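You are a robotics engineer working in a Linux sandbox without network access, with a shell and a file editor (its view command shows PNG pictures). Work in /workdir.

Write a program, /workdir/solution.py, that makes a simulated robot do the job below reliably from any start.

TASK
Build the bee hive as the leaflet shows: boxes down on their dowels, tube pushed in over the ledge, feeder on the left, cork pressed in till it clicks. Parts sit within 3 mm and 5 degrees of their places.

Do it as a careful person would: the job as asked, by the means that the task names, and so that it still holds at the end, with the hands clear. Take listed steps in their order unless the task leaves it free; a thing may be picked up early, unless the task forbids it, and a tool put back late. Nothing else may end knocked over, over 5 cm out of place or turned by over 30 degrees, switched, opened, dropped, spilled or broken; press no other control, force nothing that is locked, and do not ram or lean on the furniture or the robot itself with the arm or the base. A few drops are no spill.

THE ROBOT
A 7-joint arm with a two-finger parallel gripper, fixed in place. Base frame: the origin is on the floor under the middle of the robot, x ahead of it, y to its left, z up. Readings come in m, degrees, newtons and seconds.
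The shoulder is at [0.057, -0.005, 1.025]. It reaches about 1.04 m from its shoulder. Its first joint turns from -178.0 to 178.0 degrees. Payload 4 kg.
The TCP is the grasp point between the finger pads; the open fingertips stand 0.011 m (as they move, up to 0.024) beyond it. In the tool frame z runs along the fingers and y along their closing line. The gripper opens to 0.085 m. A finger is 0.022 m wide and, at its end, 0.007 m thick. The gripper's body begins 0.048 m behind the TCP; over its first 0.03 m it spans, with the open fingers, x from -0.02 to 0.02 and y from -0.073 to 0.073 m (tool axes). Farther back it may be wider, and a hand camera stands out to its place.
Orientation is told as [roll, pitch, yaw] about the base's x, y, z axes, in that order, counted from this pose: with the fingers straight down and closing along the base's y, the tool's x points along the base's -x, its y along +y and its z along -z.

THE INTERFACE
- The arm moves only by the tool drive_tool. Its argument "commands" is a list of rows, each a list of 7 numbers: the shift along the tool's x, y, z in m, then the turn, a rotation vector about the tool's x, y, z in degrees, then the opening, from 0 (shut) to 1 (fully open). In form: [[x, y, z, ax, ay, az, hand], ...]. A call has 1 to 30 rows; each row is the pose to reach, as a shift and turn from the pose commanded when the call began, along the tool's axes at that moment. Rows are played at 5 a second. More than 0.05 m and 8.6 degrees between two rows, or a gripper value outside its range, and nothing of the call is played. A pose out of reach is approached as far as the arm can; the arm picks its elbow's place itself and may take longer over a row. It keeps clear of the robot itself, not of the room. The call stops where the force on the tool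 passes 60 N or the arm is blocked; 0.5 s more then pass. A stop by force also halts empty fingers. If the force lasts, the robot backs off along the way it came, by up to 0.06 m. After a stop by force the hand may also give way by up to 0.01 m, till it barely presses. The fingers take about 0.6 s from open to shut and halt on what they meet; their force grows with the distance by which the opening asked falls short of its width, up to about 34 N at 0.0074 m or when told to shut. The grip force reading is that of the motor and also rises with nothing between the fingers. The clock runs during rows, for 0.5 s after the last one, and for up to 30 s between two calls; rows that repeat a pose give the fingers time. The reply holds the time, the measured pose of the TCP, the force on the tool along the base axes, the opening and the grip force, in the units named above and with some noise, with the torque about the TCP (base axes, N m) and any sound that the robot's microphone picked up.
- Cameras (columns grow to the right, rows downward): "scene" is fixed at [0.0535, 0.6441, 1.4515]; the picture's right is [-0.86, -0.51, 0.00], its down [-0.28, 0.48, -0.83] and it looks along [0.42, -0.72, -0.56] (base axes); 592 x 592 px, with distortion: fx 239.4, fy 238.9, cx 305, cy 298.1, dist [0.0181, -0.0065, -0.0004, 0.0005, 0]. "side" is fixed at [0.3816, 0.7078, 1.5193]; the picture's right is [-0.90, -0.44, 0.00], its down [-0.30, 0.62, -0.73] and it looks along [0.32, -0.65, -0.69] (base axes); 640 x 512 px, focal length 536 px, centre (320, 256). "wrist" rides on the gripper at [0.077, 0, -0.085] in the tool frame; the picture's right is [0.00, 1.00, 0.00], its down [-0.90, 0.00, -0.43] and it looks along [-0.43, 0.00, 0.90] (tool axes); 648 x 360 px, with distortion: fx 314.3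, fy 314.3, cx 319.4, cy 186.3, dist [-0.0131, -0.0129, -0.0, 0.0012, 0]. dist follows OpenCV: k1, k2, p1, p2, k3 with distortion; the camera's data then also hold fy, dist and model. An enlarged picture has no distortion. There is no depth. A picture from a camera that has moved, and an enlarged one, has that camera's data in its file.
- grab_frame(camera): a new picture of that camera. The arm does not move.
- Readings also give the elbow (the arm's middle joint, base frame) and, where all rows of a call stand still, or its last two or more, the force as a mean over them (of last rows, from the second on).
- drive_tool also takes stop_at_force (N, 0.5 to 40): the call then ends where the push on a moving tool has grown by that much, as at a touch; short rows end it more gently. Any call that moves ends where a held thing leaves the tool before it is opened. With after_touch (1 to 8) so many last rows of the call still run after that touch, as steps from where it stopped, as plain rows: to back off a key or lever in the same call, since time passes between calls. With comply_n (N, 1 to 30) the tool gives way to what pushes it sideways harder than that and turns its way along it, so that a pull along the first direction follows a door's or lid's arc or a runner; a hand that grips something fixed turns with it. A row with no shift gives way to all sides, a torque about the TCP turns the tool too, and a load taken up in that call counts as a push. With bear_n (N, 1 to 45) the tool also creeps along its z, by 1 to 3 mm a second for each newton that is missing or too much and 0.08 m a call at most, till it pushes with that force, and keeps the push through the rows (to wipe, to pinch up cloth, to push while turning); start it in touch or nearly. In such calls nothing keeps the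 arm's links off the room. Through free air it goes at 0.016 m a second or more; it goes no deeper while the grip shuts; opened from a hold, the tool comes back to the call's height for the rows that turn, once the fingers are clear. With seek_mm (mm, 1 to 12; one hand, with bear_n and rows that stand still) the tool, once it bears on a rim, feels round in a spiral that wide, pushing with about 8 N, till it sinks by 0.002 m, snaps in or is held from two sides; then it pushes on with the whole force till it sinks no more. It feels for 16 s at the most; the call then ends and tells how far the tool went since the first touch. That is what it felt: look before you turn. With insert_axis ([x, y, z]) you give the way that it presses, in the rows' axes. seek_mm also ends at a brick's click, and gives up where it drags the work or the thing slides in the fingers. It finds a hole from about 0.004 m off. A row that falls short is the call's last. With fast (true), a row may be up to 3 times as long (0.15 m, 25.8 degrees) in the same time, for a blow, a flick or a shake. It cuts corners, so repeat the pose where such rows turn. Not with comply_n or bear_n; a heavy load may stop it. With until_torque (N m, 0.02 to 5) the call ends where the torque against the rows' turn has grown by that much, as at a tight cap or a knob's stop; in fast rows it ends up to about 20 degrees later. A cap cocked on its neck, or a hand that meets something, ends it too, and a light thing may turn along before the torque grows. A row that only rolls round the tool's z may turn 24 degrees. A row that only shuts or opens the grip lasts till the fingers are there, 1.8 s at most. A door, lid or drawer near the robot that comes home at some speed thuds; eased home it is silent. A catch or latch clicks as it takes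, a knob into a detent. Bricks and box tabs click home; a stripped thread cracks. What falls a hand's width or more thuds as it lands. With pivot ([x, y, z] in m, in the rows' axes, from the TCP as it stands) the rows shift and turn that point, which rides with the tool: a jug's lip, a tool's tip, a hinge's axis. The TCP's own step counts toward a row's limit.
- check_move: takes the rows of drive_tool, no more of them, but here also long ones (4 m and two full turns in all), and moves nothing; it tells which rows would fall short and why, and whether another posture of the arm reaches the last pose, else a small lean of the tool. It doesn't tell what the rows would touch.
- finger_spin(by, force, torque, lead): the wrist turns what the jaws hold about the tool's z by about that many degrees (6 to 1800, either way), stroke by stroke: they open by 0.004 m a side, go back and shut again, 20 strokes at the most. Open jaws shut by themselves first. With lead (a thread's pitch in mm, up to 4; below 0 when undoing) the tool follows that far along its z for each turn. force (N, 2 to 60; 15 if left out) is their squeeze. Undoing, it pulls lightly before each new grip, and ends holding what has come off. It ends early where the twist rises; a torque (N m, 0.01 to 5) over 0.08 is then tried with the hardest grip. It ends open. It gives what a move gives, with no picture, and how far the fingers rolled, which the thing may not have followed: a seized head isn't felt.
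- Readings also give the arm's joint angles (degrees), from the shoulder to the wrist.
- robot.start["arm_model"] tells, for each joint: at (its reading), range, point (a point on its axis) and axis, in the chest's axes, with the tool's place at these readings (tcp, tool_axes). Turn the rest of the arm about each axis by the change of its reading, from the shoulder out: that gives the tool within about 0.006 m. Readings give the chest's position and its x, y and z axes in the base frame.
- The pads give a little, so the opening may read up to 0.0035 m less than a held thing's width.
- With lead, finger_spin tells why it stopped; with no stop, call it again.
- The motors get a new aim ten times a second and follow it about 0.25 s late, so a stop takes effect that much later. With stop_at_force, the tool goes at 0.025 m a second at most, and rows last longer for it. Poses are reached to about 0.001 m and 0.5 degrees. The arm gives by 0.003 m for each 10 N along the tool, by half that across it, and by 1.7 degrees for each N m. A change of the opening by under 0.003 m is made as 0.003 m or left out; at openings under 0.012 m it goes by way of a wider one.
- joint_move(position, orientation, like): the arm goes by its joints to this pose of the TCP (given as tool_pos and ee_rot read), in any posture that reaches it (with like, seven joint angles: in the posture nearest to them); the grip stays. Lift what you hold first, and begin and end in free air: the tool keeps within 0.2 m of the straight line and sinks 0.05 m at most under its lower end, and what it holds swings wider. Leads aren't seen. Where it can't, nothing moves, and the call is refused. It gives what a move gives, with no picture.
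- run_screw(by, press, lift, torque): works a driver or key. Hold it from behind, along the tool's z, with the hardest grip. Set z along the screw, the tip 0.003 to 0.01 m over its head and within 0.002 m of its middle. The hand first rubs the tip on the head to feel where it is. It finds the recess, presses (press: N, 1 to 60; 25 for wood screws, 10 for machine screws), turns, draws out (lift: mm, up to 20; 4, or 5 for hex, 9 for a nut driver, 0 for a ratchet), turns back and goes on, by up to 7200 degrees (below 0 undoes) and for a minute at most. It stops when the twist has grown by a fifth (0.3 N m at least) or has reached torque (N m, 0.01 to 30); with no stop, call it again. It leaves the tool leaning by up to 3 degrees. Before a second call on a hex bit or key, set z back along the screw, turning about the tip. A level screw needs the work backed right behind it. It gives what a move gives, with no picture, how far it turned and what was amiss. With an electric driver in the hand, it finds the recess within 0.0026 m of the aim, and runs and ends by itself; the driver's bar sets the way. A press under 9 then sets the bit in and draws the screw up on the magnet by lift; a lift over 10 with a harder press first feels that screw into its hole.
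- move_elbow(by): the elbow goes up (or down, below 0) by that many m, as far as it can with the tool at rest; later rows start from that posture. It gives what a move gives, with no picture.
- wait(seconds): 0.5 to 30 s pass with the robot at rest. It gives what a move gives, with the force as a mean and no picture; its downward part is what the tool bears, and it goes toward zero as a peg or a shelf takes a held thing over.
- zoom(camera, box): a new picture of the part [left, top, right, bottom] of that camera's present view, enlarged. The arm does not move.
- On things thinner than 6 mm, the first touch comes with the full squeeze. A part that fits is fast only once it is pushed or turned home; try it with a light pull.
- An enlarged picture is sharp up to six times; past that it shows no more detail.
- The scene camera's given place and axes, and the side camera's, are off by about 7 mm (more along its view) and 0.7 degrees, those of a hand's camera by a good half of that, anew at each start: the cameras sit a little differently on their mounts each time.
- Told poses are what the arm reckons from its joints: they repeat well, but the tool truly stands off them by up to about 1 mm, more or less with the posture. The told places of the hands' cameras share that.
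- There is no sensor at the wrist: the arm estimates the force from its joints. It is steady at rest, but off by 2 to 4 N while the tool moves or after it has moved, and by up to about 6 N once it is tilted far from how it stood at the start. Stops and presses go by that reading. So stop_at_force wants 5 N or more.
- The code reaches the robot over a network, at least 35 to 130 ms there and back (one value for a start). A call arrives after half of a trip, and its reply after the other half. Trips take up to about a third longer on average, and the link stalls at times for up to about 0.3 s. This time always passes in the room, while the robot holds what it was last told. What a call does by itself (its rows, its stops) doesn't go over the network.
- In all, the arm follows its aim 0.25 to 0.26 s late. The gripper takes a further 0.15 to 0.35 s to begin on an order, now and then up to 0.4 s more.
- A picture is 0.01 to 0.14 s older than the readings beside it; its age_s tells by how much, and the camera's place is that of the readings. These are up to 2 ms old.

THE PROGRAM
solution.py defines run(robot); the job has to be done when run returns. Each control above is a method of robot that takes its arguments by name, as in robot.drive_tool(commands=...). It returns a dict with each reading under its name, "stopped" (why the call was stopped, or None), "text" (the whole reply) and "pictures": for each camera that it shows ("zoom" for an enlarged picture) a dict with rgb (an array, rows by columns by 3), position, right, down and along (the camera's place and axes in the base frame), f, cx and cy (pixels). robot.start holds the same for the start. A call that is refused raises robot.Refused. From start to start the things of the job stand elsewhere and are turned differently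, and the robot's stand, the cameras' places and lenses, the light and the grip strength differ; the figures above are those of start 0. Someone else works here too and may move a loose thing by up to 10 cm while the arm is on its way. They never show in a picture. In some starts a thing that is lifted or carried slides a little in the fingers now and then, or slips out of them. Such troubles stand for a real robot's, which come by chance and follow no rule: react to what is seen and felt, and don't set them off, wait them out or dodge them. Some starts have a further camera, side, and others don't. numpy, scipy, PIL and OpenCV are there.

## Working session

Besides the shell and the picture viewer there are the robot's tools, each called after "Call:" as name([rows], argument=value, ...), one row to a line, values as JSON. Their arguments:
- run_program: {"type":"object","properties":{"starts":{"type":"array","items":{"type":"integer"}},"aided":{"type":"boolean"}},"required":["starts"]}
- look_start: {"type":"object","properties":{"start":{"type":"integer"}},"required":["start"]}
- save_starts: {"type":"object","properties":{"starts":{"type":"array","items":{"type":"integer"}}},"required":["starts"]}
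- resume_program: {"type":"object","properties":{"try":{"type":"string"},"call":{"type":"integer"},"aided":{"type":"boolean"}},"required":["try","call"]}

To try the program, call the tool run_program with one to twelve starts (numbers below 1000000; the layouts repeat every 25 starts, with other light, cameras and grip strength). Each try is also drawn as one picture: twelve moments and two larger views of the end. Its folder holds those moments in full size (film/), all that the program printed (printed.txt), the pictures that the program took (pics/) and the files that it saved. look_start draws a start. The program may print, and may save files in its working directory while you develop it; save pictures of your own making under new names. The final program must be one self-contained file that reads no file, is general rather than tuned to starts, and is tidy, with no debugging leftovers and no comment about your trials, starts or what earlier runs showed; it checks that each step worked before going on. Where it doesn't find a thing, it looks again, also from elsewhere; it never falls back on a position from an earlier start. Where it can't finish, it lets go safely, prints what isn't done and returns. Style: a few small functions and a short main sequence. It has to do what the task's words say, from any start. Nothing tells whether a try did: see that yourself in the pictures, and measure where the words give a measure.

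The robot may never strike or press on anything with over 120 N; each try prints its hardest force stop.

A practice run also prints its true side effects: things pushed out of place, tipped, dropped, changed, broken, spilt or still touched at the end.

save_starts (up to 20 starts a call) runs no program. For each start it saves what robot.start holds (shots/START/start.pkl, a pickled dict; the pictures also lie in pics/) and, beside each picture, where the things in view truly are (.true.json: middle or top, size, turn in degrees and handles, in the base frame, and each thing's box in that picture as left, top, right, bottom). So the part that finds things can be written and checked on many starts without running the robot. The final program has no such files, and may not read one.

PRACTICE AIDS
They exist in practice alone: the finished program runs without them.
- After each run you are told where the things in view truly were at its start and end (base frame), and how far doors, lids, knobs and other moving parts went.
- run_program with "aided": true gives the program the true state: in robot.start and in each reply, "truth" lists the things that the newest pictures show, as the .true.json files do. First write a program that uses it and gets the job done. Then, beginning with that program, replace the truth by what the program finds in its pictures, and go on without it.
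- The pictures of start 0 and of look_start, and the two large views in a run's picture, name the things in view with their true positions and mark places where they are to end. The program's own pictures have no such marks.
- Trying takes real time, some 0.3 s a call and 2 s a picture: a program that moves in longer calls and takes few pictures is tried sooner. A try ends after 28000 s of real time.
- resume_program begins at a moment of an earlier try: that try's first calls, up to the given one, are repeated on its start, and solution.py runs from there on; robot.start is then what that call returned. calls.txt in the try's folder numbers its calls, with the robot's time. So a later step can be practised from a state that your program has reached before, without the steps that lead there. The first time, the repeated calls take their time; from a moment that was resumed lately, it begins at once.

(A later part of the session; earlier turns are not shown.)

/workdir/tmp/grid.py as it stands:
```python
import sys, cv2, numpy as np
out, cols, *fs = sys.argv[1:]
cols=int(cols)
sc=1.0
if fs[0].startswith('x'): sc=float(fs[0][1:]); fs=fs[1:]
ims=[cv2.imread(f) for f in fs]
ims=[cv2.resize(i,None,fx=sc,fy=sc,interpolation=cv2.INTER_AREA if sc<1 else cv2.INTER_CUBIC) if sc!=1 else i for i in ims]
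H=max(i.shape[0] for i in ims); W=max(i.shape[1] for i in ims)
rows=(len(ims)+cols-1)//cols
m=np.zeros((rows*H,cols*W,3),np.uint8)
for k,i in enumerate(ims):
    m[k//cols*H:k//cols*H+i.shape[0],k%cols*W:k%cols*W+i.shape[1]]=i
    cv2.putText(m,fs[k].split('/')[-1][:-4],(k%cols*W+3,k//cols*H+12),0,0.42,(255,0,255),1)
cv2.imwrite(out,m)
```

```bash
cd /workdir; cat > tmp/base.py <<'E'
import numpy as np, cv2, pickle
from scipy.spatial.transform import Rotation as Rot
DOWN = np.diag([-1.0, 1.0, -1.0])
SH = np.array([0.06, 0, 1.025])
def rot_of(r): return Rot.from_euler('xyz', r['ee_rot'], degrees=True).as_matrix() @ DOWN
def Rz(a): return Rot.from_euler('z', a, degrees=True).as_matrix()
def Ry(a): return Rot.from_euler('y', a, degrees=True).as_matrix()
def Rx(a): return Rot.from_euler('x', a, degrees=True).as_matrix()
def RV(v): return Rot.from_rotvec(v, degrees=True).as_matrix()
def az(p): return np.degrees(np.arctan2(p[1] - SH[1], p[0] - SH[0]))
def split(R, p):
    z = -R[:, 2]; ax = np.cross([0, 0, 1], z); n = np.linalg.norm(ax)
    lean = ax / max(n, 1e-9) * np.degrees(np.arctan2(n, z[2]))
    M = RV(-lean) @ R @ DOWN
    yaw = np.degrees(np.arctan2(M[1, 0], M[0, 0]))
    return np.array([*lean[:2], (yaw - az(p)) % 360 + az(p)])
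def join(v): return RV([v[0], v[1], 0]) @ Rz(v[2]) @ DOWN
def reach(p, R): return np.linalg.norm(p - 0.3095 * R[:, 2] - SH)
def brief(r): return ' | '.join(l for l in r['text'].split('\n') if not l.startswith(('chest', 'elbow')))
class Arm:
    def __init__(s, robot):
        s.robot = robot; s.take(robot.start); s.g = 1.0; s.log = []
    def take(s, r):
        s.r = r; s.p = np.array(r['tool_pos']); s.R = rot_of(r); return r
    def go(s, p=None, R=None, g=None, step=0.04, turn=8.0, hold=0, say=False, **kw):
        p = s.p if p is None else np.array(p, float); R = s.R if R is None else R
        if g is not None: s.g = g
        while True:
            a, b = split(s.R, s.p), split(R, p)
            n = max(1, int(np.ceil(max(np.linalg.norm(p - s.p) / step, np.linalg.norm(b - a) / turn))))
            m = min(n, 20)
            rows = []
            for t in (np.arange(m) + 1) / n:
                rows.append([*(s.R.T @ (p - s.p) * t), *Rot.from_matrix(s.R.T @ join(a + (b - a) * t)).as_rotvec(degrees=True), s.g])
            rows += [rows[-1]] * (hold if m == n else 0)
            p0 = s.p
            r = s.take(s.robot.drive_tool(commands=[[float(v) for v in r] for r in rows], **kw))
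            miss = np.linalg.norm(p0 + (p - p0) * m / n - s.p)
            if say or r['stopped'] or miss > 0.003: print('go', np.round(p, 4), 'miss %.4f' % miss, brief(r))
            if m == n or r['stopped'] or miss > 0.01: return r
    def cam(s):
        return dict(position=s.p + s.R @ CAM, right=s.R @ [0, 1, 0], down=s.R @ [-0.903, 0, -0.43], along=s.R @ LOOK, f=314.3, cx=319.4, cy=186.3)
    def keep(s, r, name):
        c = list(r['pictures'].values())[0]
        s.log.append(dict(name=name, pic=c, p=s.p, R=s.R, r={k: v for k, v in s.r.items() if k != 'pictures'}, truth=r.get('truth')))
        pickle.dump(s.log, open('log.pkl', 'wb'))
        cv2.imwrite('%02d_%s.png' % (len(s.log) - 1, name), c['rgb'][..., ::-1])
    def zoom(s, P, size, name):
        c = s.cam(); u = project(c, P); h = c['f'] * size / ((np.array(P) - c['position']) @ c['along']) / 2
        box = [max(0, u[0] - h * 1.8), max(0, u[1] - h), min(648, u[0] + h * 1.8), min(360, u[1] + h)]
        s.keep(s.robot.zoom(camera='wrist', box=[int(v) for v in box]), name)
    def grab(s, name, cam='wrist'): s.keep(s.robot.grab_frame(camera=cam), name)
    def view(s, P, yaw, dist, pitch=0, row=150):
        R = Rz(yaw) @ Ry(pitch) @ DOWN
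        d = R @ (LOOK + (row - 186.3) / 314.3 * np.array([-0.903, 0, -0.43])); d /= np.linalg.norm(d)
        p = np.array(P) - dist * d - R @ CAM
        print('view', np.round(p, 3), 'reach %.3f' % reach(p, R))
        s.go([*s.p[:2], max(s.p[2], 0.9)]); s.go([*p[:2], max(p[2], 0.9)], R); s.go(p, R, hold=1)
def project(c, P):
    d = np.asarray(P, float) - c['position']
    return np.array([c['cx'] + c['f'] * (d @ c['right']) / (d @ c['along']), c['cy'] + c['f'] * (d @ c['down']) / (d @ c['along'])])
CAM = np.array([0.077, 0, -0.085]); LOOK = np.array([-0.43, 0, 0.903])
E
cat tmp/base.py > solution.py; cat >> solution.py <<'E'
def run(robot):
    a = Arm(robot)
    r = a.take(robot.joint_move(position=[0.58, 0, 1.12], orientation=[0, 10, 180], like=[0, 20, 0, 70, 0, 80, 0]))
    print(brief(r))
    a.grab('survey')
    for s in (-38, 40):
        a.go(SH + Rz(s) @ [0.54, 0, 0.1], Rz(180 + s) @ Ry(12) @ DOWN, hold=1, say=True); a.grab('survey')
    F = [0.63, -0.02, 0.77]
    for yaw, dist, pitch in [(180, 0.28, 15), (90, 0.28, 0), (30, 0.28, 0), (270, 0.28, 0), (330, 0.28, -25)]:
        a.view(F, yaw, dist, pitch); a.zoom(F, 0.23, 'floor'); print(brief(a.r))
    for name, P, size, views in [
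        ('blue', [0.596, 0.2, 0.77], 0.2, [(180, 0.28, 15), (96, 0.28, -10), (276, 0.28, -10)]),
        ('tube', [0.535, 0.337, 0.75], 0.06, [(120, 0.2, -35), (300, 0.2, -35), (210, 0.2, 18)]),
        ('cork', [0.617, 0.361, 0.755], 0.05, [(120, 0.2, -30), (300, 0.2, -35)]),
        ('feeder', [0.754, 0.426, 0.77], 0.08, [(300, 0.26, -35), (60, 0.26, -35)]),
        ('green', [0.793, 0.2, 0.77], 0.2, [(195, 0.28, 40), (330, 0.3, -15)]),
        ('yellow', [0.616, -0.23, 0.763], 0.2, [(160, 0.28, 15), (70, 0.28, -10), (290, 0.28, -10)]),
        ('lid', [0.601, -0.442, 0.759], 0.2, [(140, 0.28, 25), (17, 0.28, -10), (280, 0.28, -10)])]:
        for v in views:
            a.view(P, *v); a.zoom(P, size, name)
E
```

```text
(no output)
```

Call:
run_program(starts=[0])

```text
start 0: the program ran to its end; ended at 173 s after 107 calls; force stops 0; side effects: none; picture: runs/006_start0/film.png
truly, at the start (base frame, m): blue nest box middle [0.596, 0.2, 0.77], turned 6.0 degrees; green brood box middle [0.793, 0.2, 0.77], turned 106.0 degrees; yellow honey box middle [0.616, -0.23, 0.763], turned 23.0 degrees; yellow honey box middle [0.908, -0.071, 0.763], turned -13.0 degrees; red hive lid middle [0.601, -0.442, 0.759], turned -73.0 degrees; syrup feeder middle [0.754, 0.426, 0.77], turned -166.0 degrees; bamboo entrance tube middle [0.535, 0.337, 0.75], turned -60.0 degrees; cork middle [0.617, 0.361, 0.755], turned -57.0 degrees
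truly, at the end (base frame, m): blue nest box middle [0.596, 0.2, 0.77], turned 6.0 degrees; green brood box middle [0.793, 0.2, 0.77], turned 106.0 degrees; yellow honey box middle [0.616, -0.23, 0.763], turned 23.0 degrees; yellow honey box middle [0.908, -0.071, 0.763], turned -13.0 degrees; red hive lid middle [0.601, -0.442, 0.759], turned -73.0 degrees; syrup feeder middle [0.754, 0.426, 0.77], turned -166.0 degrees; bamboo entrance tube middle [0.535, 0.337, 0.75], turned -60.0 degrees; cork middle [0.617, 0.361, 0.755], turned -57.0 degrees
h: 0.0851 | gripper_force: 0.1 | joint angles: [14.4, 40.7, 33.7, 70.3, -21.8, 75.4, -131.5] | joints allow a turn about the tool's z of: [60.0, -350.0]
view [ 0.63  -0.006  0.95 ] reach 0.616
time: 39.2 | tool_pos: [0.6295, -0.0066, 0.9498] | ee_rot: [-0.2, 0.3, -90.1] | wrist_force: [-0.7, -0.6, 1.2] | ft_torque: [0.16, -0.05, -0.09] | grip_width: 0.0851 | gripper_force: 0.1 | joint angles: [-12.2, 41.9, -23.1, 66.1, 15.4, 75.1, 80.5] | joints allow a turn about the tool's z of: [290.0, -110.0]
view [0.553 0.024 0.927] reach 0.431
time: 43.9 | tool_pos: [0.5538, 0.0241, 0.9271] | ee_rot: [0.1, -25.0, -30.3] | wrist_force: [-1.0, -0.3, 1.2] | ft_torque: [0.09, -0.07, 0.29] | grip_width: 0.0851 | gripper_force: 0.1 | joint angles: [-6.6, 24.3, -26.5, 109.1, 47.1, 40.4, 98.9] | joints allow a turn about the tool's z of: [360.0, -90.0]
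view [0.563 0.2   0.947] reach 0.517
view [0.601 0.156 0.945] reach 0.599
view [0.591 0.244 0.945] reach 0.645
view [0.56  0.294 0.842] reach 0.609
view [0.51  0.38  0.842] reach 0.649
view [0.497 0.315 0.845] reach 0.458
view [0.638 0.325 0.851] reach 0.689
view [0.592 0.404 0.847] reach 0.717
view [0.705 0.511 0.898] reach 0.876
go [0.7049 0.511  0.9   ] miss 0.1442 time: 103.5 | tool_pos: [0.6005, 0.4116, 0.8991] | ee_rot: [0.1, -35.1, -60.2] | wrist_force: [-0.5, -0.1, -0.5] | ft_torque: [-0.14, -0.06, 0.12] | grip_width: 0.0851 | gripper_force: 0.1 | joint angles: [51.3, 78.7, -0.2, 3.0, 34.7, 109.0, 76.9] | out of reach, approached as far as the arm can: row 1 (row 1: joint 4 at its end (1 is at the shoulder); short by 0.027 m and 0.0 degrees) | joints allow a turn about the tool's z of: [250.0, -90.0]
go [0.7049 0.511  0.8978] miss 0.1424 time: 104.8 | tool_pos: [0.6017, 0.4129, 0.8998] | ee_rot: [0.5, -35.0, -60.3] | wrist_force: [0.0, -1.4, 0.5] | ft_torque: [0.15, 0.05, 0.16] | grip_width: 0.0851 | gripper_force: 0.0 | joint angles: [51.3, 79.4, -0.1, 1.1, 34.8, 109.5, 77.6] | out of reach, approached as far as the arm can: row 1 (row 1: joint 4 at its end (1 is at the shoulder); short by 0.034 m and 0.0 degrees) | joints allow a turn about the tool's z of: [250.0, -90.0]
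view [0.705 0.341 0.898] reach 0.600
view [0.691 0.173 0.917] reach 0.473
view [0.732 0.235 0.957] reach 0.701
view [ 0.585 -0.219  0.94 ] reach 0.533
view [ 0.601 -0.272  0.938] reach 0.651
view [ 0.601 -0.188  0.938] reach 0.582
view [ 0.552 -0.401  0.928] reach 0.536
view [ 0.558 -0.455  0.934] reach 0.683
view [ 0.593 -0.398  0.934] reach 0.663
```

```bash
cd /workdir; D=runs/006_start0; head -c 1500 $D/printed.txt; ls $D; python3 tmp/grid.py tmp/a.png 2 $D/0[0-5]_*.png;  python3 tmp/grid.py tmp/b.png 2 $D/1[1-7]_*.png $D/09_*.png
```

```text
time: 7.7 | tool_pos: [0.5806, 0.0002, 1.1199] | ee_rot: [0.0, 10.1, -179.9] | wrist_force: [-1.3, 0.1, 2.0] | ft_torque: [-0.03, -0.24, -0.04] | grip_width: 0.0851 | gripper_force: 0.0 | joint angles: [0.1, 21.2, 0.5, 67.5, -0.3, 81.2, 0.5]
go [ 0.4855 -0.3325  1.125 ] miss 0.0014 time: 10.5 | tool_pos: [0.4842, -0.3327, 1.1254] | ee_rot: [-0.1, 11.8, 141.8] | wrist_force: [-1.5, 0.9, 1.5] | ft_torque: [-0.12, -0.03, -0.01] | grip_width: 0.0851 | gripper_force: 0.1 | joint angles: [-29.1, 22.6, 15.4, 65.1, -7.1, 81.2, 5.0] | joints allow a turn about the tool's z of: [200.0, -180.0]
go [0.4737 0.3471 1.125 ] miss 0.0025 time: 15.1 | tool_pos: [0.4729, 0.3474, 1.1226] | ee_rot: [0.1, 12.0, -139.7] | wrist_force: [-0.1, -0.3, 2.0] | ft_torque: [-0.07, -0.07, 0.01] | grip_width: 0.0851 | gripper_force: 0.1 | joint angles: [28.8, 23.8, -19.0, 64.8, 8.9, 80.6, -5.8] | joints allow a turn about the tool's z of: [180.0, -200.0]
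view [ 0.597 -0.02   0.947] reach 0.508
time: 20.2 | tool_pos: [0.5961, -0.0197, 0.9482] | ee_rot: [0.1, 15.0, -180.0] | wrist_force: [-0.1, 0.5, 2.1] | ft_torque: [-0.09, 0.03, -0.06] | grip_width: 0.0851 | gripper_force: 0.0 | joint angles: [-5.0, 26.0, -3.5, 93.9, 1.6, 45.1, 1.1] | joints allow a turn about the tool's z of: [230.0, -220.0]
view [ 0.63  -0.034  0.95 ] reach 0.617
time: 25.4 | tool_pos: [0.6295, -0.0344, 0.9495] | ee_rot: [-0.1, -0.1, 90.3] | wrist_force: [-0.2, -0.2, 1.3] | ft_torque: [0.02, 0.0, 0.01] | grip_width: 0.0851 | gripper_force:00_survey.png
01_survey.png
02_survey.png
03_floor.png
04_floor.png
05_floor.png
06_floor.png
07_floor.png
08_blue.png
09_blue.png
10_blue.png
11_tube.png
12_tube.png
13_tube.png
14_cork.png
15_cork.png
16_feeder.png
17_feeder.png
18_green.png
19_green.png
20_yellow.png
21_yellow.png
22_yellow.png
23_lid.png
24_lid.png
25_lid.png
calls.txt
film
film.png
log.pkl
pics
printed.txt
solution.py
```

View /workdir/tmp/a.png

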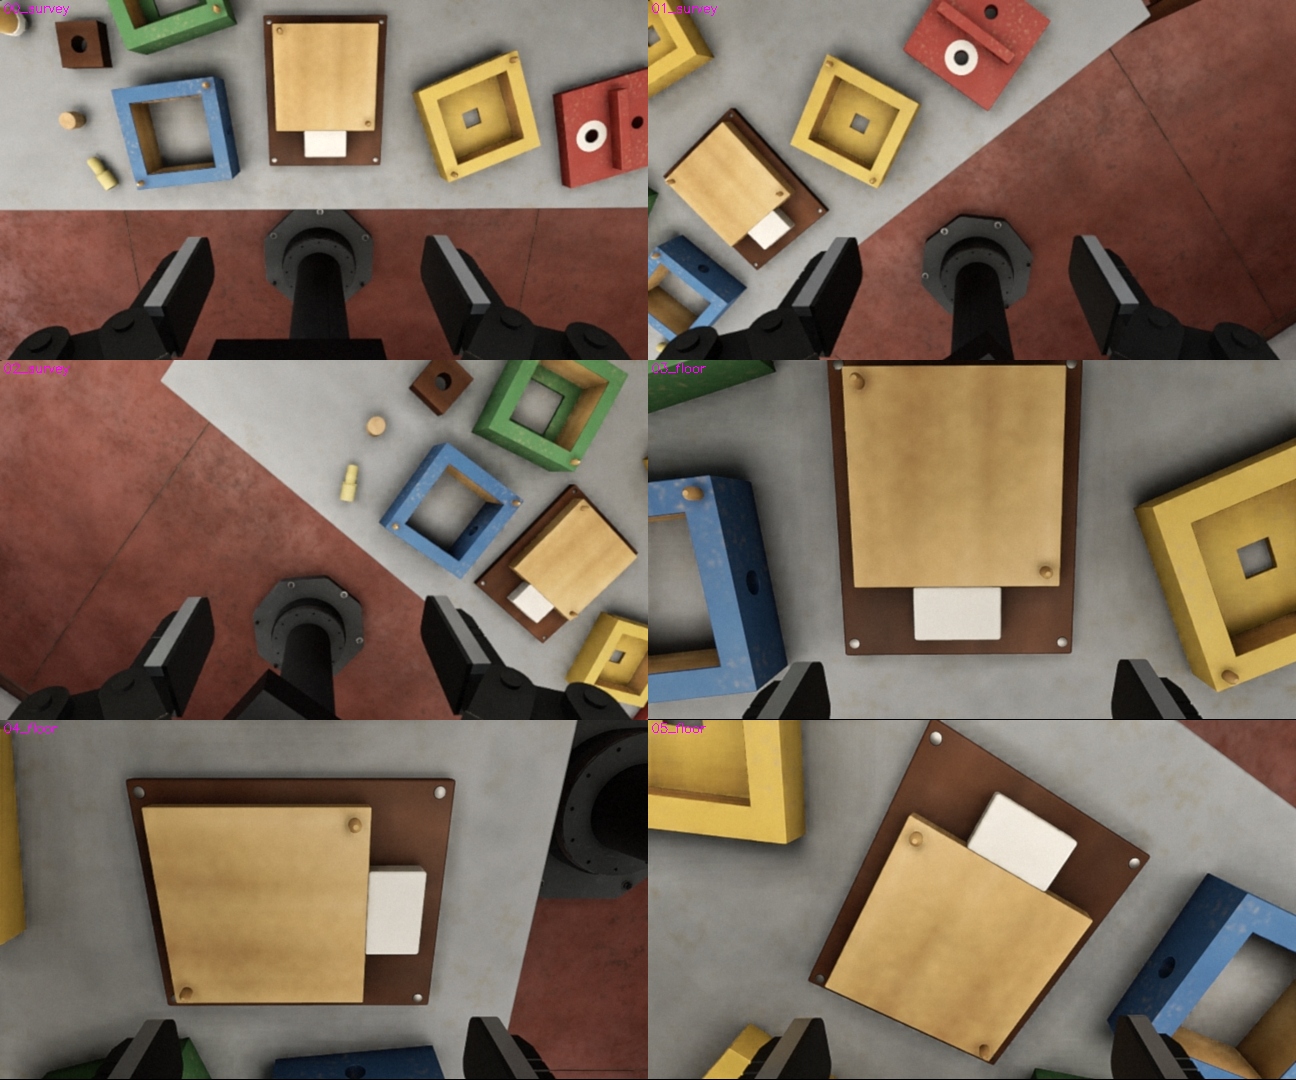

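View /workdir/tmp/b.png

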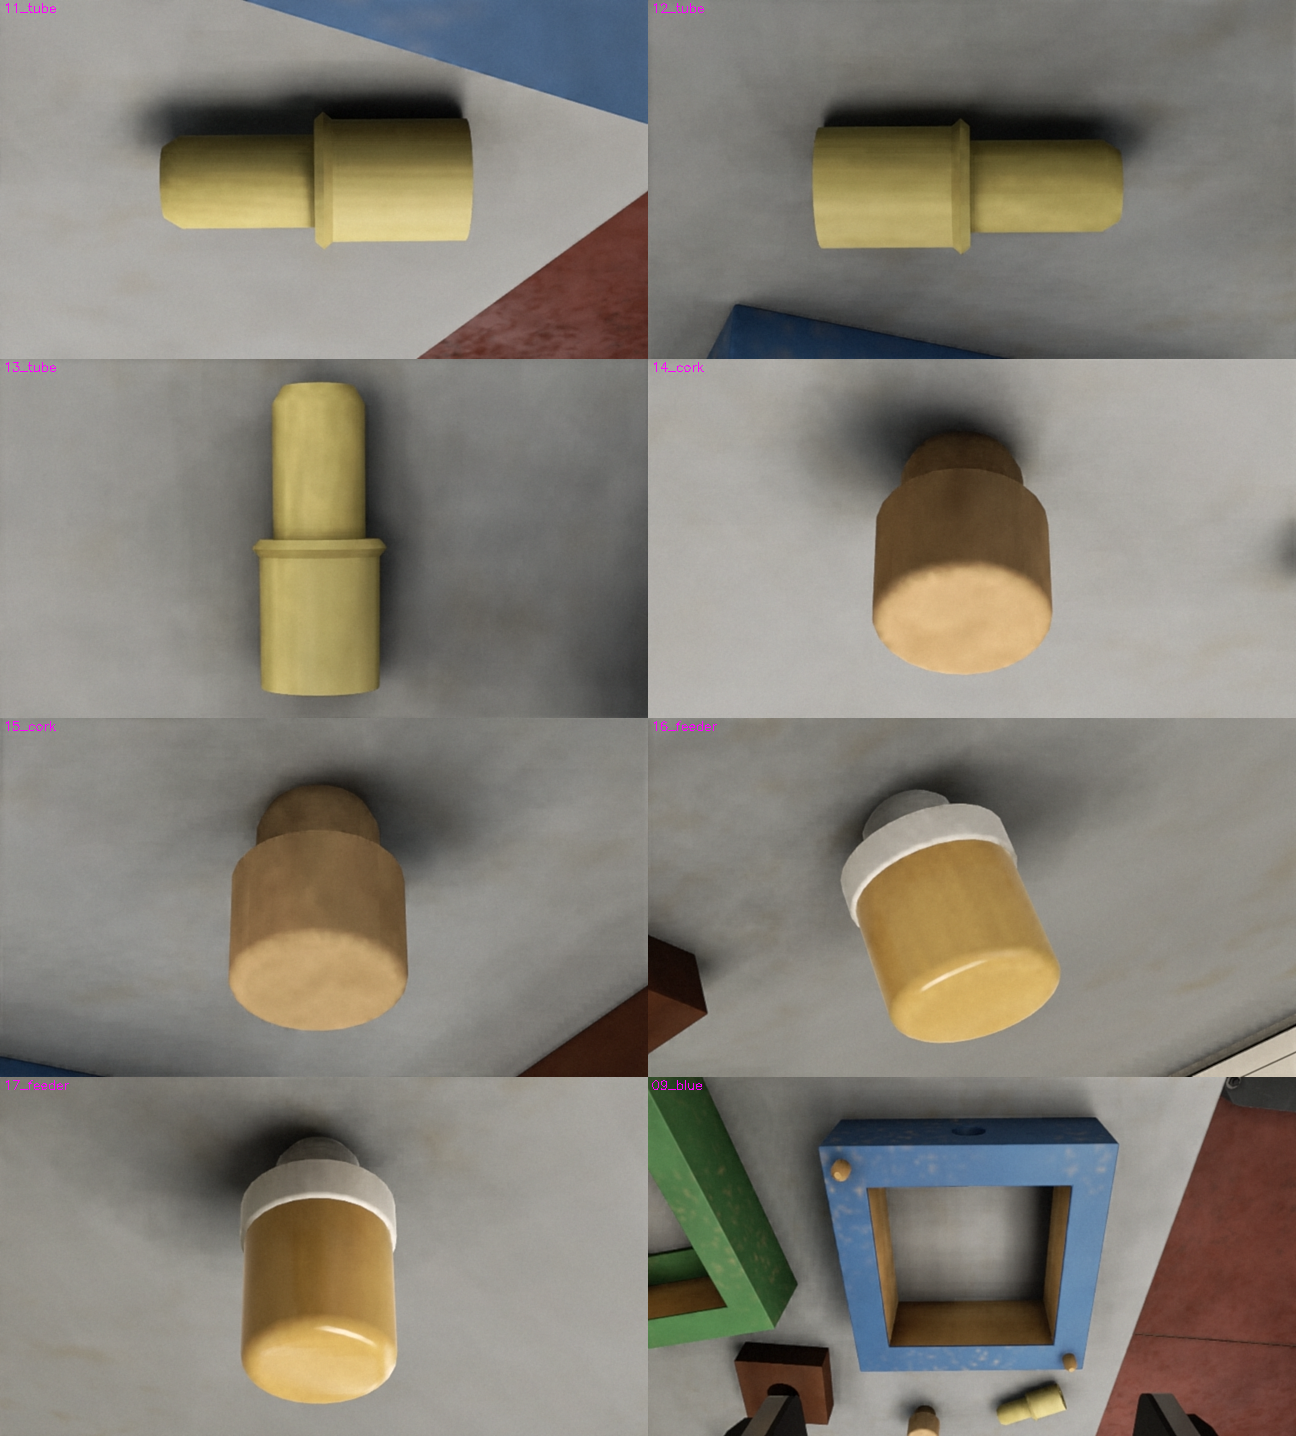

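```bash
cd /workdir; cat > tmp/vis.py <<'E'
import numpy as np, cv2
from scipy.ndimage import map_coordinates
from scipy.optimize import least_squares
from scipy.spatial.transform import Rotation

def turn(*v): return Rotation.from_rotvec(v, degrees=True).as_matrix()
def pose(p=(0, 0, 0), R=np.eye(3)):
    T = np.eye(4); T[:3, :3], T[:3, 3] = R, p
    return T
def nudge(v): return pose(np.asarray(v[:3]) * 1e-3, turn(*v[3:]))
def carry(T, P): return np.asarray(P) @ T[:3, :3].T + T[:3, 3]
inv = np.linalg.inv
def unit(v): return v / (np.linalg.norm(v, axis=-1, keepdims=True) + 1e-12)

class Block:
    def __init__(s, x, y, z, n=None):
        s.lo, s.hi = np.array([x, y, z], float).T * 1e-3
    def holds(s, P, slack): return ((P > s.lo + slack) & (P < s.hi - slack)).all(-1)
    def edges(s, eye):
        P, D = [], []
        for a in range(3):
            n = max(1, round((s.hi[a] - s.lo[a]) / 0.005))
            for u in (0, 1):
                for v in (0, 1):
                    f = np.roll(np.c_[(np.arange(n) + .5) / n, np.full(n, u), np.full(n, v)], a, 1)
                    P.append(s.lo + f * (s.hi - s.lo)); D.append(np.tile(np.eye(3)[a], (n, 1)))
        return np.vstack(P), np.vstack(D)

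class Round:
    def __init__(s, profile, at=(0, 0, 0), R=np.eye(3)):
        s.z, s.r = np.array(profile, float).T * 1e-3
        s.T = pose(np.array(at) * 1e-3, R); s.Ti = inv(s.T)
    def holds(s, P, slack):
        Q = carry(s.Ti, P)
        return (Q[..., 2] > s.z[0] + slack) & (Q[..., 2] < s.z[-1] - slack) & (np.hypot(Q[..., 0], Q[..., 1]) < np.interp(Q[..., 2], s.z, s.r) - slack)
    def edges(s, eye):
        e = carry(s.Ti, eye); P, D = [], []
        for z, r in zip(s.z, s.r):
            n = 16 if r < .006 else 36
            a = np.arange(n) * 2 * np.pi / n
            P.append(np.c_[r * np.cos(a), r * np.sin(a), np.full(n, z)]); D.append(np.c_[-np.sin(a), np.cos(a), 0 * a])
        for z0, r0, z1, r1 in zip(s.z, s.r, s.z[1:], s.r[1:]):
            if z1 - z0 < 0.0012: continue
            n = max(1, round((z1 - z0) / 0.002)); f = (np.arange(n) + .5) / n
            c = np.clip((r0 + (e[2] - z0) * (r1 - r0) / (z1 - z0)) / np.hypot(*e[:2]), -1, 1)
            for side in (-1, 1):
                a = np.arctan2(e[1], e[0]) + side * np.arccos(c)
                p0, p1 = np.array([[r * np.cos(a), r * np.sin(a), z] for z, r in ((z0, r0), (z1, r1))])
                P.append(p0 + f[:, None] * (p1 - p0)); D.append(np.tile(unit(p1 - p0), (n, 1)))
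        return carry(s.T, np.vstack(P)), np.vstack(D) @ s.T[:3, :3].T

STEPS = np.cumsum(np.minimum(0.0005 * 1.15 ** np.arange(60), 0.004))
class Shape:
    def __init__(s, solid, hollow=(), smooth=False): s.solid, s.hollow, s.smooth = list(solid), list(hollow), smooth
    def holds(s, P, slack=0.0):
        m = np.zeros(P.shape[:-1], bool)
        for b in s.solid: m |= b.holds(P, slack)
        for b in s.hollow: m &= ~b.holds(P, -slack)
        return m
    def hides(s, P, eye, slack=5e-5, steps=STEPS):
        return s.holds(P[:, None] + unit(eye - P)[:, None] * steps[:, None], slack).any(1)
    def all_edges(s, eye):
        return [np.vstack(a) for a in zip(*[b.edges(eye) for b in s.solid + s.hollow])]
    def shown(s, P, D, eye):
        u = unit(np.cross(D, eye - P)); v = np.cross(D, u)
        a = (np.arange(16) + .5) * np.pi / 8
        ring = P[:, None] + 3e-4 * (u[:, None] * np.cos(a)[:, None] + v[:, None] * np.sin(a)[:, None])
        full = s.holds(ring).sum(1)
        keep = (full > 1) & (full < 15) & (abs(full - 8) > 2)
        both = np.r_[-STEPS[:12], 0, STEPS[:12]]
        outline = s.hides(P + u * 2e-4, eye, 0, both) != s.hides(P - u * 2e-4, eye, 0, both)
        keep = outline if s.smooth else keep | outline
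        keep[keep] = ~s.hides(P[keep], eye)
        return keep

class Picture:
    def __init__(s, c):
        s.rgb = c['rgb']; s.f = c['f']; s.c = np.array([c['cx'], c['cy']])
        U, _, Vt = np.linalg.svd(np.c_[c['right'], c['down'], c['along']])
        s.T = pose(c['position'], U @ Vt)
        s.soft = cv2.GaussianBlur(s.rgb.astype(np.float32), (0, 0), 0.7)
    def pix(s, Q): return s.c + s.f * Q[..., :2] / np.maximum(Q[..., 2:], 1e-3)
    def at(s, uv): return cv2.remap(s.soft, *np.float32(uv.reshape(len(uv), -1, 2)).transpose(2, 0, 1), cv2.INTER_CUBIC, borderMode=cv2.BORDER_REPLICATE).reshape(*uv.shape[:-1], 3)
    def inside(s, uv, m=3): return ((uv > m) & (uv < np.array(s.rgb.shape[1::-1]) - 1 - m)).all(-1)

def match(pic, M, P, D, span):
    """M: camera <- part"""
    uv = pic.pix(carry(M, P)); t = unit(pic.pix(carry(M, P + D * 1e-4)) - uv); n = t[:, ::-1] * [1, -1]
    o = np.arange(-span - 1, span + 1.01, 0.5)
    prof = pic.at(uv[:, None, None] + n[:, None, None] * o[:, None, None] + t[:, None, None] * np.array([-2, -1, 0, 1, 2.])[:, None]).mean(2)
    g = np.linalg.norm(prof[:, 2:] - prof[:, :-2], axis=-1); o = o[1:-1]
    peak = (g[:, 1:-1] >= g[:, :-2]) & (g[:, 1:-1] > g[:, 2:])
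    k = (peak * np.sqrt(g[:, 1:-1]) * np.exp(-(o[1:-1] / span) ** 2)).argmax(1) + 1; i = np.arange(len(k))
    a, b, c = g[i, k - 1], g[i, k], g[i, k + 1]
    off = o[k] + 0.25 * (a - c) / np.minimum(a - 2 * b + c, -1e-6)
    ok = peak[i, k - 1] & (b > 3) & pic.inside(uv)
    return uv + n * np.clip(off, -span, span)[:, None], n, np.where(ok, np.minimum(b / 15, 1), 0), off
E
cat > tmp/dims.py <<'E'
import sys, pickle; sys.path.insert(0, 'tmp')
from vis import *
log = pickle.load(open('runs/006_start0/log.pkl', 'rb'))
for l in log[:26:3]:
    T = inv(pose(l['p'], l['R'])) @ Picture(l['pic']).T
    print(np.round(T[:3, 3], 4), np.round(Rotation.from_matrix(T[:3, :3]).as_rotvec(degrees=True), 2))
def dowels(d, z): return [Round([(z - 1, d['dr']), (z + d['dh'] - d['dc'], d['dr']), (z + d['dh'], d['dt'])], (s * d['dp'], s * d['dp'], 0)) for s in (-1, 1)]
def sq(h, z): return Block((-h, h), (-h, h), z)
DW = dict(dr=4, dh=11, dc=4, dt=2, dp=59)
models = dict(
 floor=(dict(h=70, t=18, b=8, bx0=-124, bx1=80, by=80, lx=-106, ly=29, lz=-3, **DW), lambda d: Shape([sq(d['h'], (-d['t'], 0)), Block((d['bx0'], d['bx1']), (-d['by'], d['by']), (-d['t'] - d['b'], -d['t'])), Block((d['lx'], -d['h']), (-d['ly'], d['ly']), (-d['t'], d['lz']))] + dowels(d, 0)), [0.657, -0.0195, 0.766, 0], ['h']),
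 blue=(dict(h=70, t=50, i=48, hz=20, hr=9, **DW), lambda d: Shape([sq(d['h'], (0, d['t']))] + dowels(d, d['t']), [sq(d['i'], (-1, d['t'] + 1)), Round([(-71, d['hr']), (-40, d['hr'])], (0, 0, d['hz']), turn(0, 90, 0))]), [0.596, 0.2, 0.74, 96], []),
 green=(dict(h=70, t=50, i=48, fz=4, fo=30, **DW), lambda d: Shape([sq(d['h'], (0, d['t']))] + dowels(d, d['t']), [sq(d['i'], (d['fz'], d['t'] + 1)), sq(d['fo'], (-1, 10))]), [0.793, 0.2, 0.74, 196], []),
 yellow=(dict(h=70, t=35, i=48, fz=4, fo=12, **DW), lambda d: Shape([sq(d['h'], (0, d['t']))] + dowels(d, d['t']), [sq(d['i'], (d['fz'], d['t'] + 1)), sq(d['fo'], (-1, 10))]), [0.616, -0.23, 0.74, 113], []),
 lid=(dict(h=74, t=20, bx=58, by=7.5, bz=38, fy=37, fr=10.5, rr=23, cy=-37, cr=9.5), lambda d: Shape([sq(d['h'], (0, d['t'])), Block((-d['bx'], d['bx']), (-d['by'], d['by']), (d['t'], d['bz'])), Round([(d['t'] - 1, d['rr']), (d['t'] + .3, d['rr'])], (0, d['fy'], 0))], [Round([(-1, d['fr']), (30, d['fr'])], (0, d['fy'], 0)), Round([(-1, d['cr']), (30, d['cr'])], (0, d['cy'], 0))]), [0.601, -0.442, 0.74, 17], []),
 cork=(dict(r0=7, c=2, r1=8.8, s=12, r2=12.4, t=30, c2=1), lambda d: Shape([Round([(0, d['r0']), (d['c'], d['r1']), (d['s'], d['r1']), (d['s'] + .01, d['r2']), (d['t'] - d['c2'], d['r2']), (d['t'], d['r2'] - d['c2'])])], smooth=True), [0.617, 0.361, 0.74, 0], ['t']),
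 feeder=(dict(r0=8, c=2, r1=10, s=14, r2=18, s2=23, r3=16.5, t=60, c2=3), lambda d: Shape([Round([(0, d['r0']), (d['c'], d['r1']), (d['s'], d['r1']), (d['s'] + .01, d['r2']), (d['s2'], d['r2']), (d['s2'] + .01, d['r3']), (d['t'] - d['c2'], d['r3']), (d['t'] - .3 * d['c2'], d['r3'] - .3 * d['c2']), (d['t'], d['r3'] - d['c2'])])], smooth=True), [0.754, 0.426, 0.74, 0], ['t']),
 tube=(dict(r0=6, c=3, r1=7.7, s=26, r2=10, r3=11, t=52), lambda d: Shape([Round([(-26, d['r0']), (d['c'] - 26, d['r1']), (d['s'] - 26, d['r1']), (d['s'] - 26 + .01, d['r2']), (d['s'] - 24.5, d['r3']), (d['s'] - 23, d['r2']), (d['t'] - 26, d['r2'])], R=turn(0, -90, 0))], smooth=True), [0.535, 0.337, 0.75, 30], []),
)
def draw(pic, M, sh, name):
    eye = inv(M)[:3, 3]; P, D = sh.all_edges(eye); k = sh.shown(P, D, eye)
    im = cv2.resize(pic.rgb[..., ::-1], None, fx=2, fy=2, interpolation=cv2.INTER_CUBIC)
    for u in pic.pix(carry(M, P[k])): cv2.circle(im, tuple(np.int32((u * 2 + .5) * 16)), 20, (255, 0, 255), -1, cv2.LINE_AA, 4)
    cv2.imwrite(name, im)
def solve(name, X, freeX, dims_free=True, spans=(14, 10, 6, 4, 3, 3, 2.5)):
    d, mk, p0, fixed = models[name]; d = dict(d)
    pics = [Picture(l['pic']) for l in log if l['name'] == name]
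    T = pose(p0[:3], turn(0, 0, p0[3])); E = np.zeros((len(pics), 6))
    for it, span in enumerate(spans):
        keys = [k for k in d if k not in fixed] if dims_free and it > 1 else []
        sh = mk(d); obs = []
        for pic, e in zip(pics, E):
            M = inv(pic.T @ X @ nudge(e)) @ T; eye = inv(M)[:3, 3]
            P, D = sh.all_edges(eye); k = sh.shown(P, D, eye)
            q, n, w, _ = match(pic, M, P[k], D[k], span); obs.append((eye, k, q, n, w))
        def unpack(v):
            dd = dict(d); dd.update({k: d[k] + x for k, x in zip(keys, v[12:])})
            return pose(T[:3, 3] + v[:3] * 1e-3, turn(0, 0, v[5]) @ T[:3, :3]), X @ nudge(v[6:12] * freeX), dd, E + v[12 + len(keys):].reshape(-1, 6)
        def res(v):
            T2, X2, dd, E2 = unpack(v); s2 = mk(dd); out = []
            for pic, e, (eye, k, q, n, w) in zip(pics, E2, obs):
                P = s2.all_edges(eye)[0]
                if len(P) != len(k): return np.full(NR[0], 1e3)
                r = ((pic.pix(carry(inv(pic.T @ X2 @ nudge(e)) @ T2, P[k])) - q) * n).sum(1)
                sc = span / 5
                out.append(w * np.sign(r) * sc * np.sqrt(np.log1p((r / sc) ** 2)))
            out = np.concatenate(out + [v[:12 + len(keys)] * .1, (E2 / [.3, .3, .3, .05, .05, .05]).ravel()]); NR[0] = len(out)
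            return out
        NR = [0]
        v = least_squares(res, np.zeros(12 + len(keys) + E.size), max_nfev=8, diff_step=None).x
        T, X, d, E = unpack(v)
    r = res(v)
    print(name, 'pose', np.round(T[:3, 3], 4), round(np.degrees(np.arctan2(T[1, 0], T[0, 0])), 2), 'rms %.2f' % np.sqrt(np.mean(r ** 2)), {k: round(float(x), 2) for k, x in d.items()})
    print('   X', np.round(X[:3, 3] * 1e3, 2), np.round(Rotation.from_matrix(X[:3, :3]).as_rotvec(degrees=True), 2), 'E', np.round(E, 2).tolist())
    for i, (pic, e) in enumerate(zip(pics, E)): draw(pic, inv(pic.T @ X @ nudge(e)) @ T, mk(d), f'tmp/fit_{name}{i}.png')
    return X
if __name__ == '__main__':
    X = solve('floor', np.eye(4), 1)
    pickle.dump(X, open('tmp/X0.pkl', 'wb'))
    for n in ['blue', 'green', 'yellow', 'lid']: solve(n, X, 0)
    for n in ['cork', 'feeder', 'tube']: solve(n, X, 0, spans=(25, 15, 10, 8, 6, 4, 3, 3))
E
time python3 tmp/dims.py; python3 tmp/grid.py tmp/a.png 2 x0.6 tmp/fit_{floor1,blue1,green1,yellow1,lid1,cork0,feeder1,tube0}.png
```

```text
[ 0.0774  0.0004 -0.0844] [-19.93 -20.03  88.38]
[ 0.0775  0.0002 -0.0848] [-19.96 -19.93  88.37]
[ 0.0767  0.0007 -0.0849] [-19.97 -20.    88.37]
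[ 0.0771 -0.0004 -0.0846] [-19.98 -20.08  88.41]
[ 0.0761  0.0004 -0.0851] [-19.93 -19.91  88.45]
[ 0.0762  0.0007 -0.0842] [-19.99 -19.97  88.38]
[ 0.0775  0.0006 -0.0842] [-19.98 -20.07  88.38]
[ 0.0768 -0.0008 -0.0847] [-19.95 -19.97  88.35]
[ 0.076  -0.0004 -0.0846] [-19.94 -20.01  88.42]
floor pose [ 0.6592 -0.008   0.7675] 9.48 rms 1000.00 {'h': 70.0, 't': 18.12, 'b': 7.6, 'bx0': -123.88, 'bx1': 80.05, 'by': 81.18, 'lx': -107.5, 'ly': 28.98, 'lz': -3.17, 'dr': 3.99, 'dh': 10.89, 'dc': 4.0, 'dt': 1.53, 'dp': 59.05}
   X [-19.19 -12.18   7.44] [-2.45  4.87 -8.36] E [[-1.16, -0.02, -0.66, 0.02, -0.06, 0.0], [1.73, -1.58, 0.08, 0.2, 0.18, 0.08], [-1.0, 1.16, -0.28, -0.14, -0.17, -0.01], [-0.51, 0.16, 0.76, -0.06, -0.04, -0.03], [0.93, 0.12, -0.06, -0.01, 0.11, -0.02]]
blue pose [0.5968 0.2002 0.7392] 99.51 rms 0.40 {'h': 69.63, 't': 50.5, 'i': 48.06, 'hz': 20.0, 'hr': 9.0, 'dr': 4.09, 'dh': 11.09, 'dc': 3.96, 'dt': 2.1, 'dp': 58.97}
   X [-19.19 -12.18   7.44] [-2.45  4.87 -8.36] E [[0.9, 0.24, -0.15, -0.01, 0.09, 0.02], [0.1, 0.32, -0.19, -0.03, 0.01, 0.02], [0.39, -1.05, 0.15, 0.11, 0.03, -0.01]]
green pose [0.7966 0.1984 0.7397] -157.53 rms 1000.00 {'h': 69.57, 't': 47.53, 'i': 47.66, 'fz': 4.03, 'fo': 28.75, 'dr': 3.92, 'dh': 10.3, 'dc': 4.03, 'dt': 2.61, 'dp': 60.71}
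   X [-19.19 -12.18   7.44] [-2.45  4.87 -8.36] E [[0.26, 0.21, 0.07, -0.02, 0.02, -0.0], [0.33, 0.01, -0.04, 0.01, 0.04, 0.01]]
yellow pose [ 0.6168 -0.2293  0.7375] 119.67 rms 0.47 {'h': 68.75, 't': 33.94, 'i': 48.3, 'fz': 5.09, 'fo': 11.89, 'dr': 3.99, 'dh': 10.28, 'dc': 4.01, 'dt': 2.48, 'dp': 58.4}
   X [-19.19 -12.18   7.44] [-2.45  4.87 -8.36] E [[-0.12, 0.1, -0.11, -0.02, -0.03, -0.01], [0.58, -0.45, -0.28, 0.05, 0.07, 0.04], [0.79, -0.09, 0.24, 0.03, 0.1, 0.02]]
lid pose [ 0.6047 -0.445   0.7263] 26.25 rms 0.82 {'h': 73.75, 't': 20.11, 'bx': 58.05, 'by': 7.44, 'bz': 37.89, 'fy': 36.69, 'fr': 10.77, 'rr': 22.99, 'cy': -37.01, 'cr': 9.54}
   X [-19.19 -12.18   7.44] [-2.45  4.87 -8.36] E [[0.47, -0.73, -0.81, 0.13, 0.01, -0.05], [-0.58, -2.19, -1.18, 0.37, 0.0, 0.05], [2.2, -1.65, -0.76, 0.32, 0.29, 0.11]]
cork pose [0.617  0.3591 0.7423] 24.97 rms 0.11 {'r0': 6.74, 'c': 2.14, 'r1': 8.82, 's': 12.04, 'r2': 12.4, 't': 30.0, 'c2': 1.2}
   X [-19.19 -12.18   7.44] [-2.45  4.87 -8.36] E [[0.03, -0.0, 0.0, 0.01, 0.0, -0.0], [0.09, -0.04, -0.01, -0.0, 0.01, 0.0]]
feeder pose [0.7563 0.4256 0.7364] 0.76 rms 1000.00 {'r0': 7.76, 'c': 2.46, 'r1': 9.64, 's': 14.28, 'r2': 17.87, 's2': 22.64, 'r3': 16.28, 't': 60.0, 'c2': 4.0}
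   X [-19.19 -12.18   7.44] [-2.45  4.87 -8.36] E [[0.18, 0.0, -0.09, 0.0, 0.02, 0.0], [-0.01, -0.17, -0.02, 0.02, -0.0, 0.0]]
tube pose [0.533  0.3375 0.7479] 30.81 rms 0.64 {'r0': 6.0, 'c': 3.0, 'r1': 7.7, 's': 26.0, 'r2': 10.0, 'r3': 11.0, 't': 52.0}
   X [-19.19 -12.18   7.44] [-2.45  4.87 -8.36] E [[-0.33, 0.89, 0.27, -0.08, -0.03, -0.04], [1.55, -0.93, -0.06, 0.09, 0.13, 0.04], [1.11, 1.77, 0.14, -0.17, 0.1, 0.01]]
real	0m38.978s
user	0m54.021s
sys	0m0.284s
```

View /workdir/tmp/a.png

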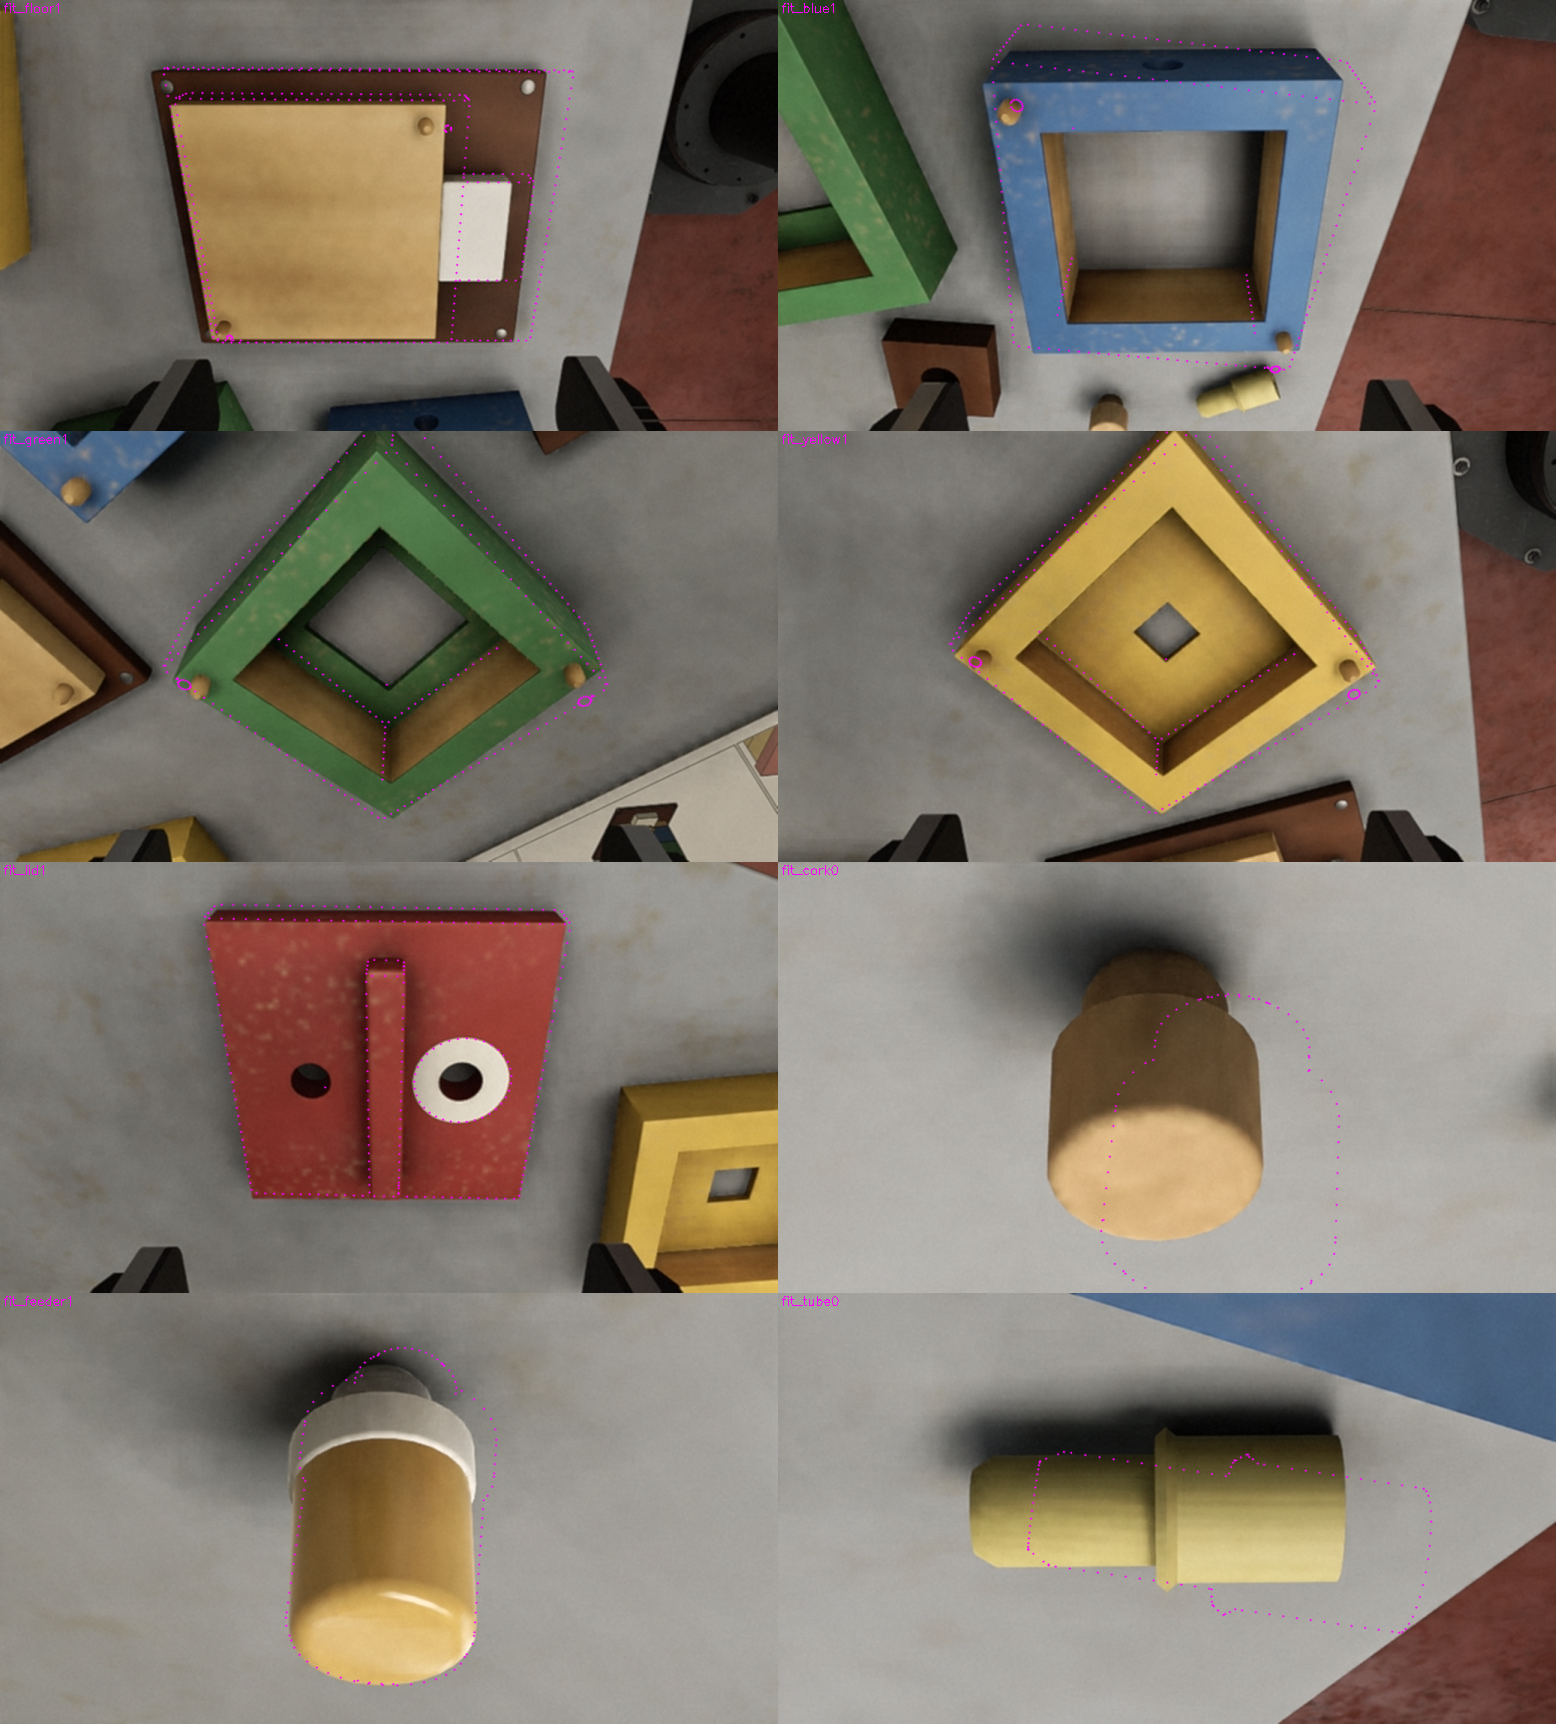

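```bash
cd /workdir; python3 - <<'E'
import re
s=open('tmp/vis.py').read()
s=s.replace("for b in s.hollow: m &= ~b.holds(P, -slack)","for b in s.hollow: m &= ~b.holds(P, -slack - 1e-6)")
open('tmp/vis.py','w').write(s)
s=open('tmp/dims.py').read()
s=s.replace("(-1, d['t'] + 1)","(0, d['t'])").replace("(d['fz'], d['t'] + 1)","(d['fz'], d['t'])").replace("(-1, 10))","(0, d['fz']))")
s=s.replace("Round([(-71, d['hr']), (-40, d['hr'])]","Round([(-d['h'], d['hr']), (-d['i'], d['hr'])]")
s=s.replace("Round([(-1, d['fr']), (30, d['fr'])]","Round([(0, d['fr']), (d['t'] + .3, d['fr'])]").replace("Round([(-1, d['cr']), (30, d['cr'])]","Round([(0, d['cr']), (d['t'], d['cr'])]")
s=s.replace("v[:12 + len(keys)] * .1,","v[:12 + len(keys)] * .1, X2[:3, 3] * 1e3 / 4, Rotation.from_matrix(X2[:3, :3]).as_rotvec(degrees=True) / .4,")
s=s.replace("for l in log[:26:3]:","for l in []:")
open('tmp/dims.py','w').write(s)
E
cat > tmp/t.py <<'E'
import sys, pickle; sys.path.insert(0, 'tmp')
from vis import *
log = pickle.load(open('runs/006_start0/log.pkl', 'rb'))
def back(pic, uv, z):
    d = pic.T[:3,:3] @ [*(np.array(uv)-pic.c)/pic.f, 1]; return pic.T[:3,3] + d*(z-pic.T[2,3])/d[2]
for z in (0.76,0.766,0.772):
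    P=np.array([back(Picture(log[4]['pic']), u, z) for u in [(142,88),(371,87),(363,282),(174,281)]])
    print(np.round(P,4).tolist(), P.mean(0))
E
python3 tmp/t.py
```

```text
[[0.744, -0.0765, 0.76], [0.6029, -0.0778, 0.76], [0.6018, 0.0635, 0.76], [0.7452, 0.0634, 0.76]] [ 0.67348146 -0.00685967  0.76      ]
[[0.7416, -0.0773, 0.766], [0.6035, -0.0786, 0.766], [0.6024, 0.0596, 0.766], [0.7427, 0.0596, 0.766]] [ 0.67253876 -0.00914502  0.766     ]
[[0.7391, -0.078, 0.772], [0.6041, -0.0793, 0.772], [0.603, 0.0558, 0.772], [0.7402, 0.0558, 0.772]] [ 0.67159605 -0.01143036  0.772     ]
```

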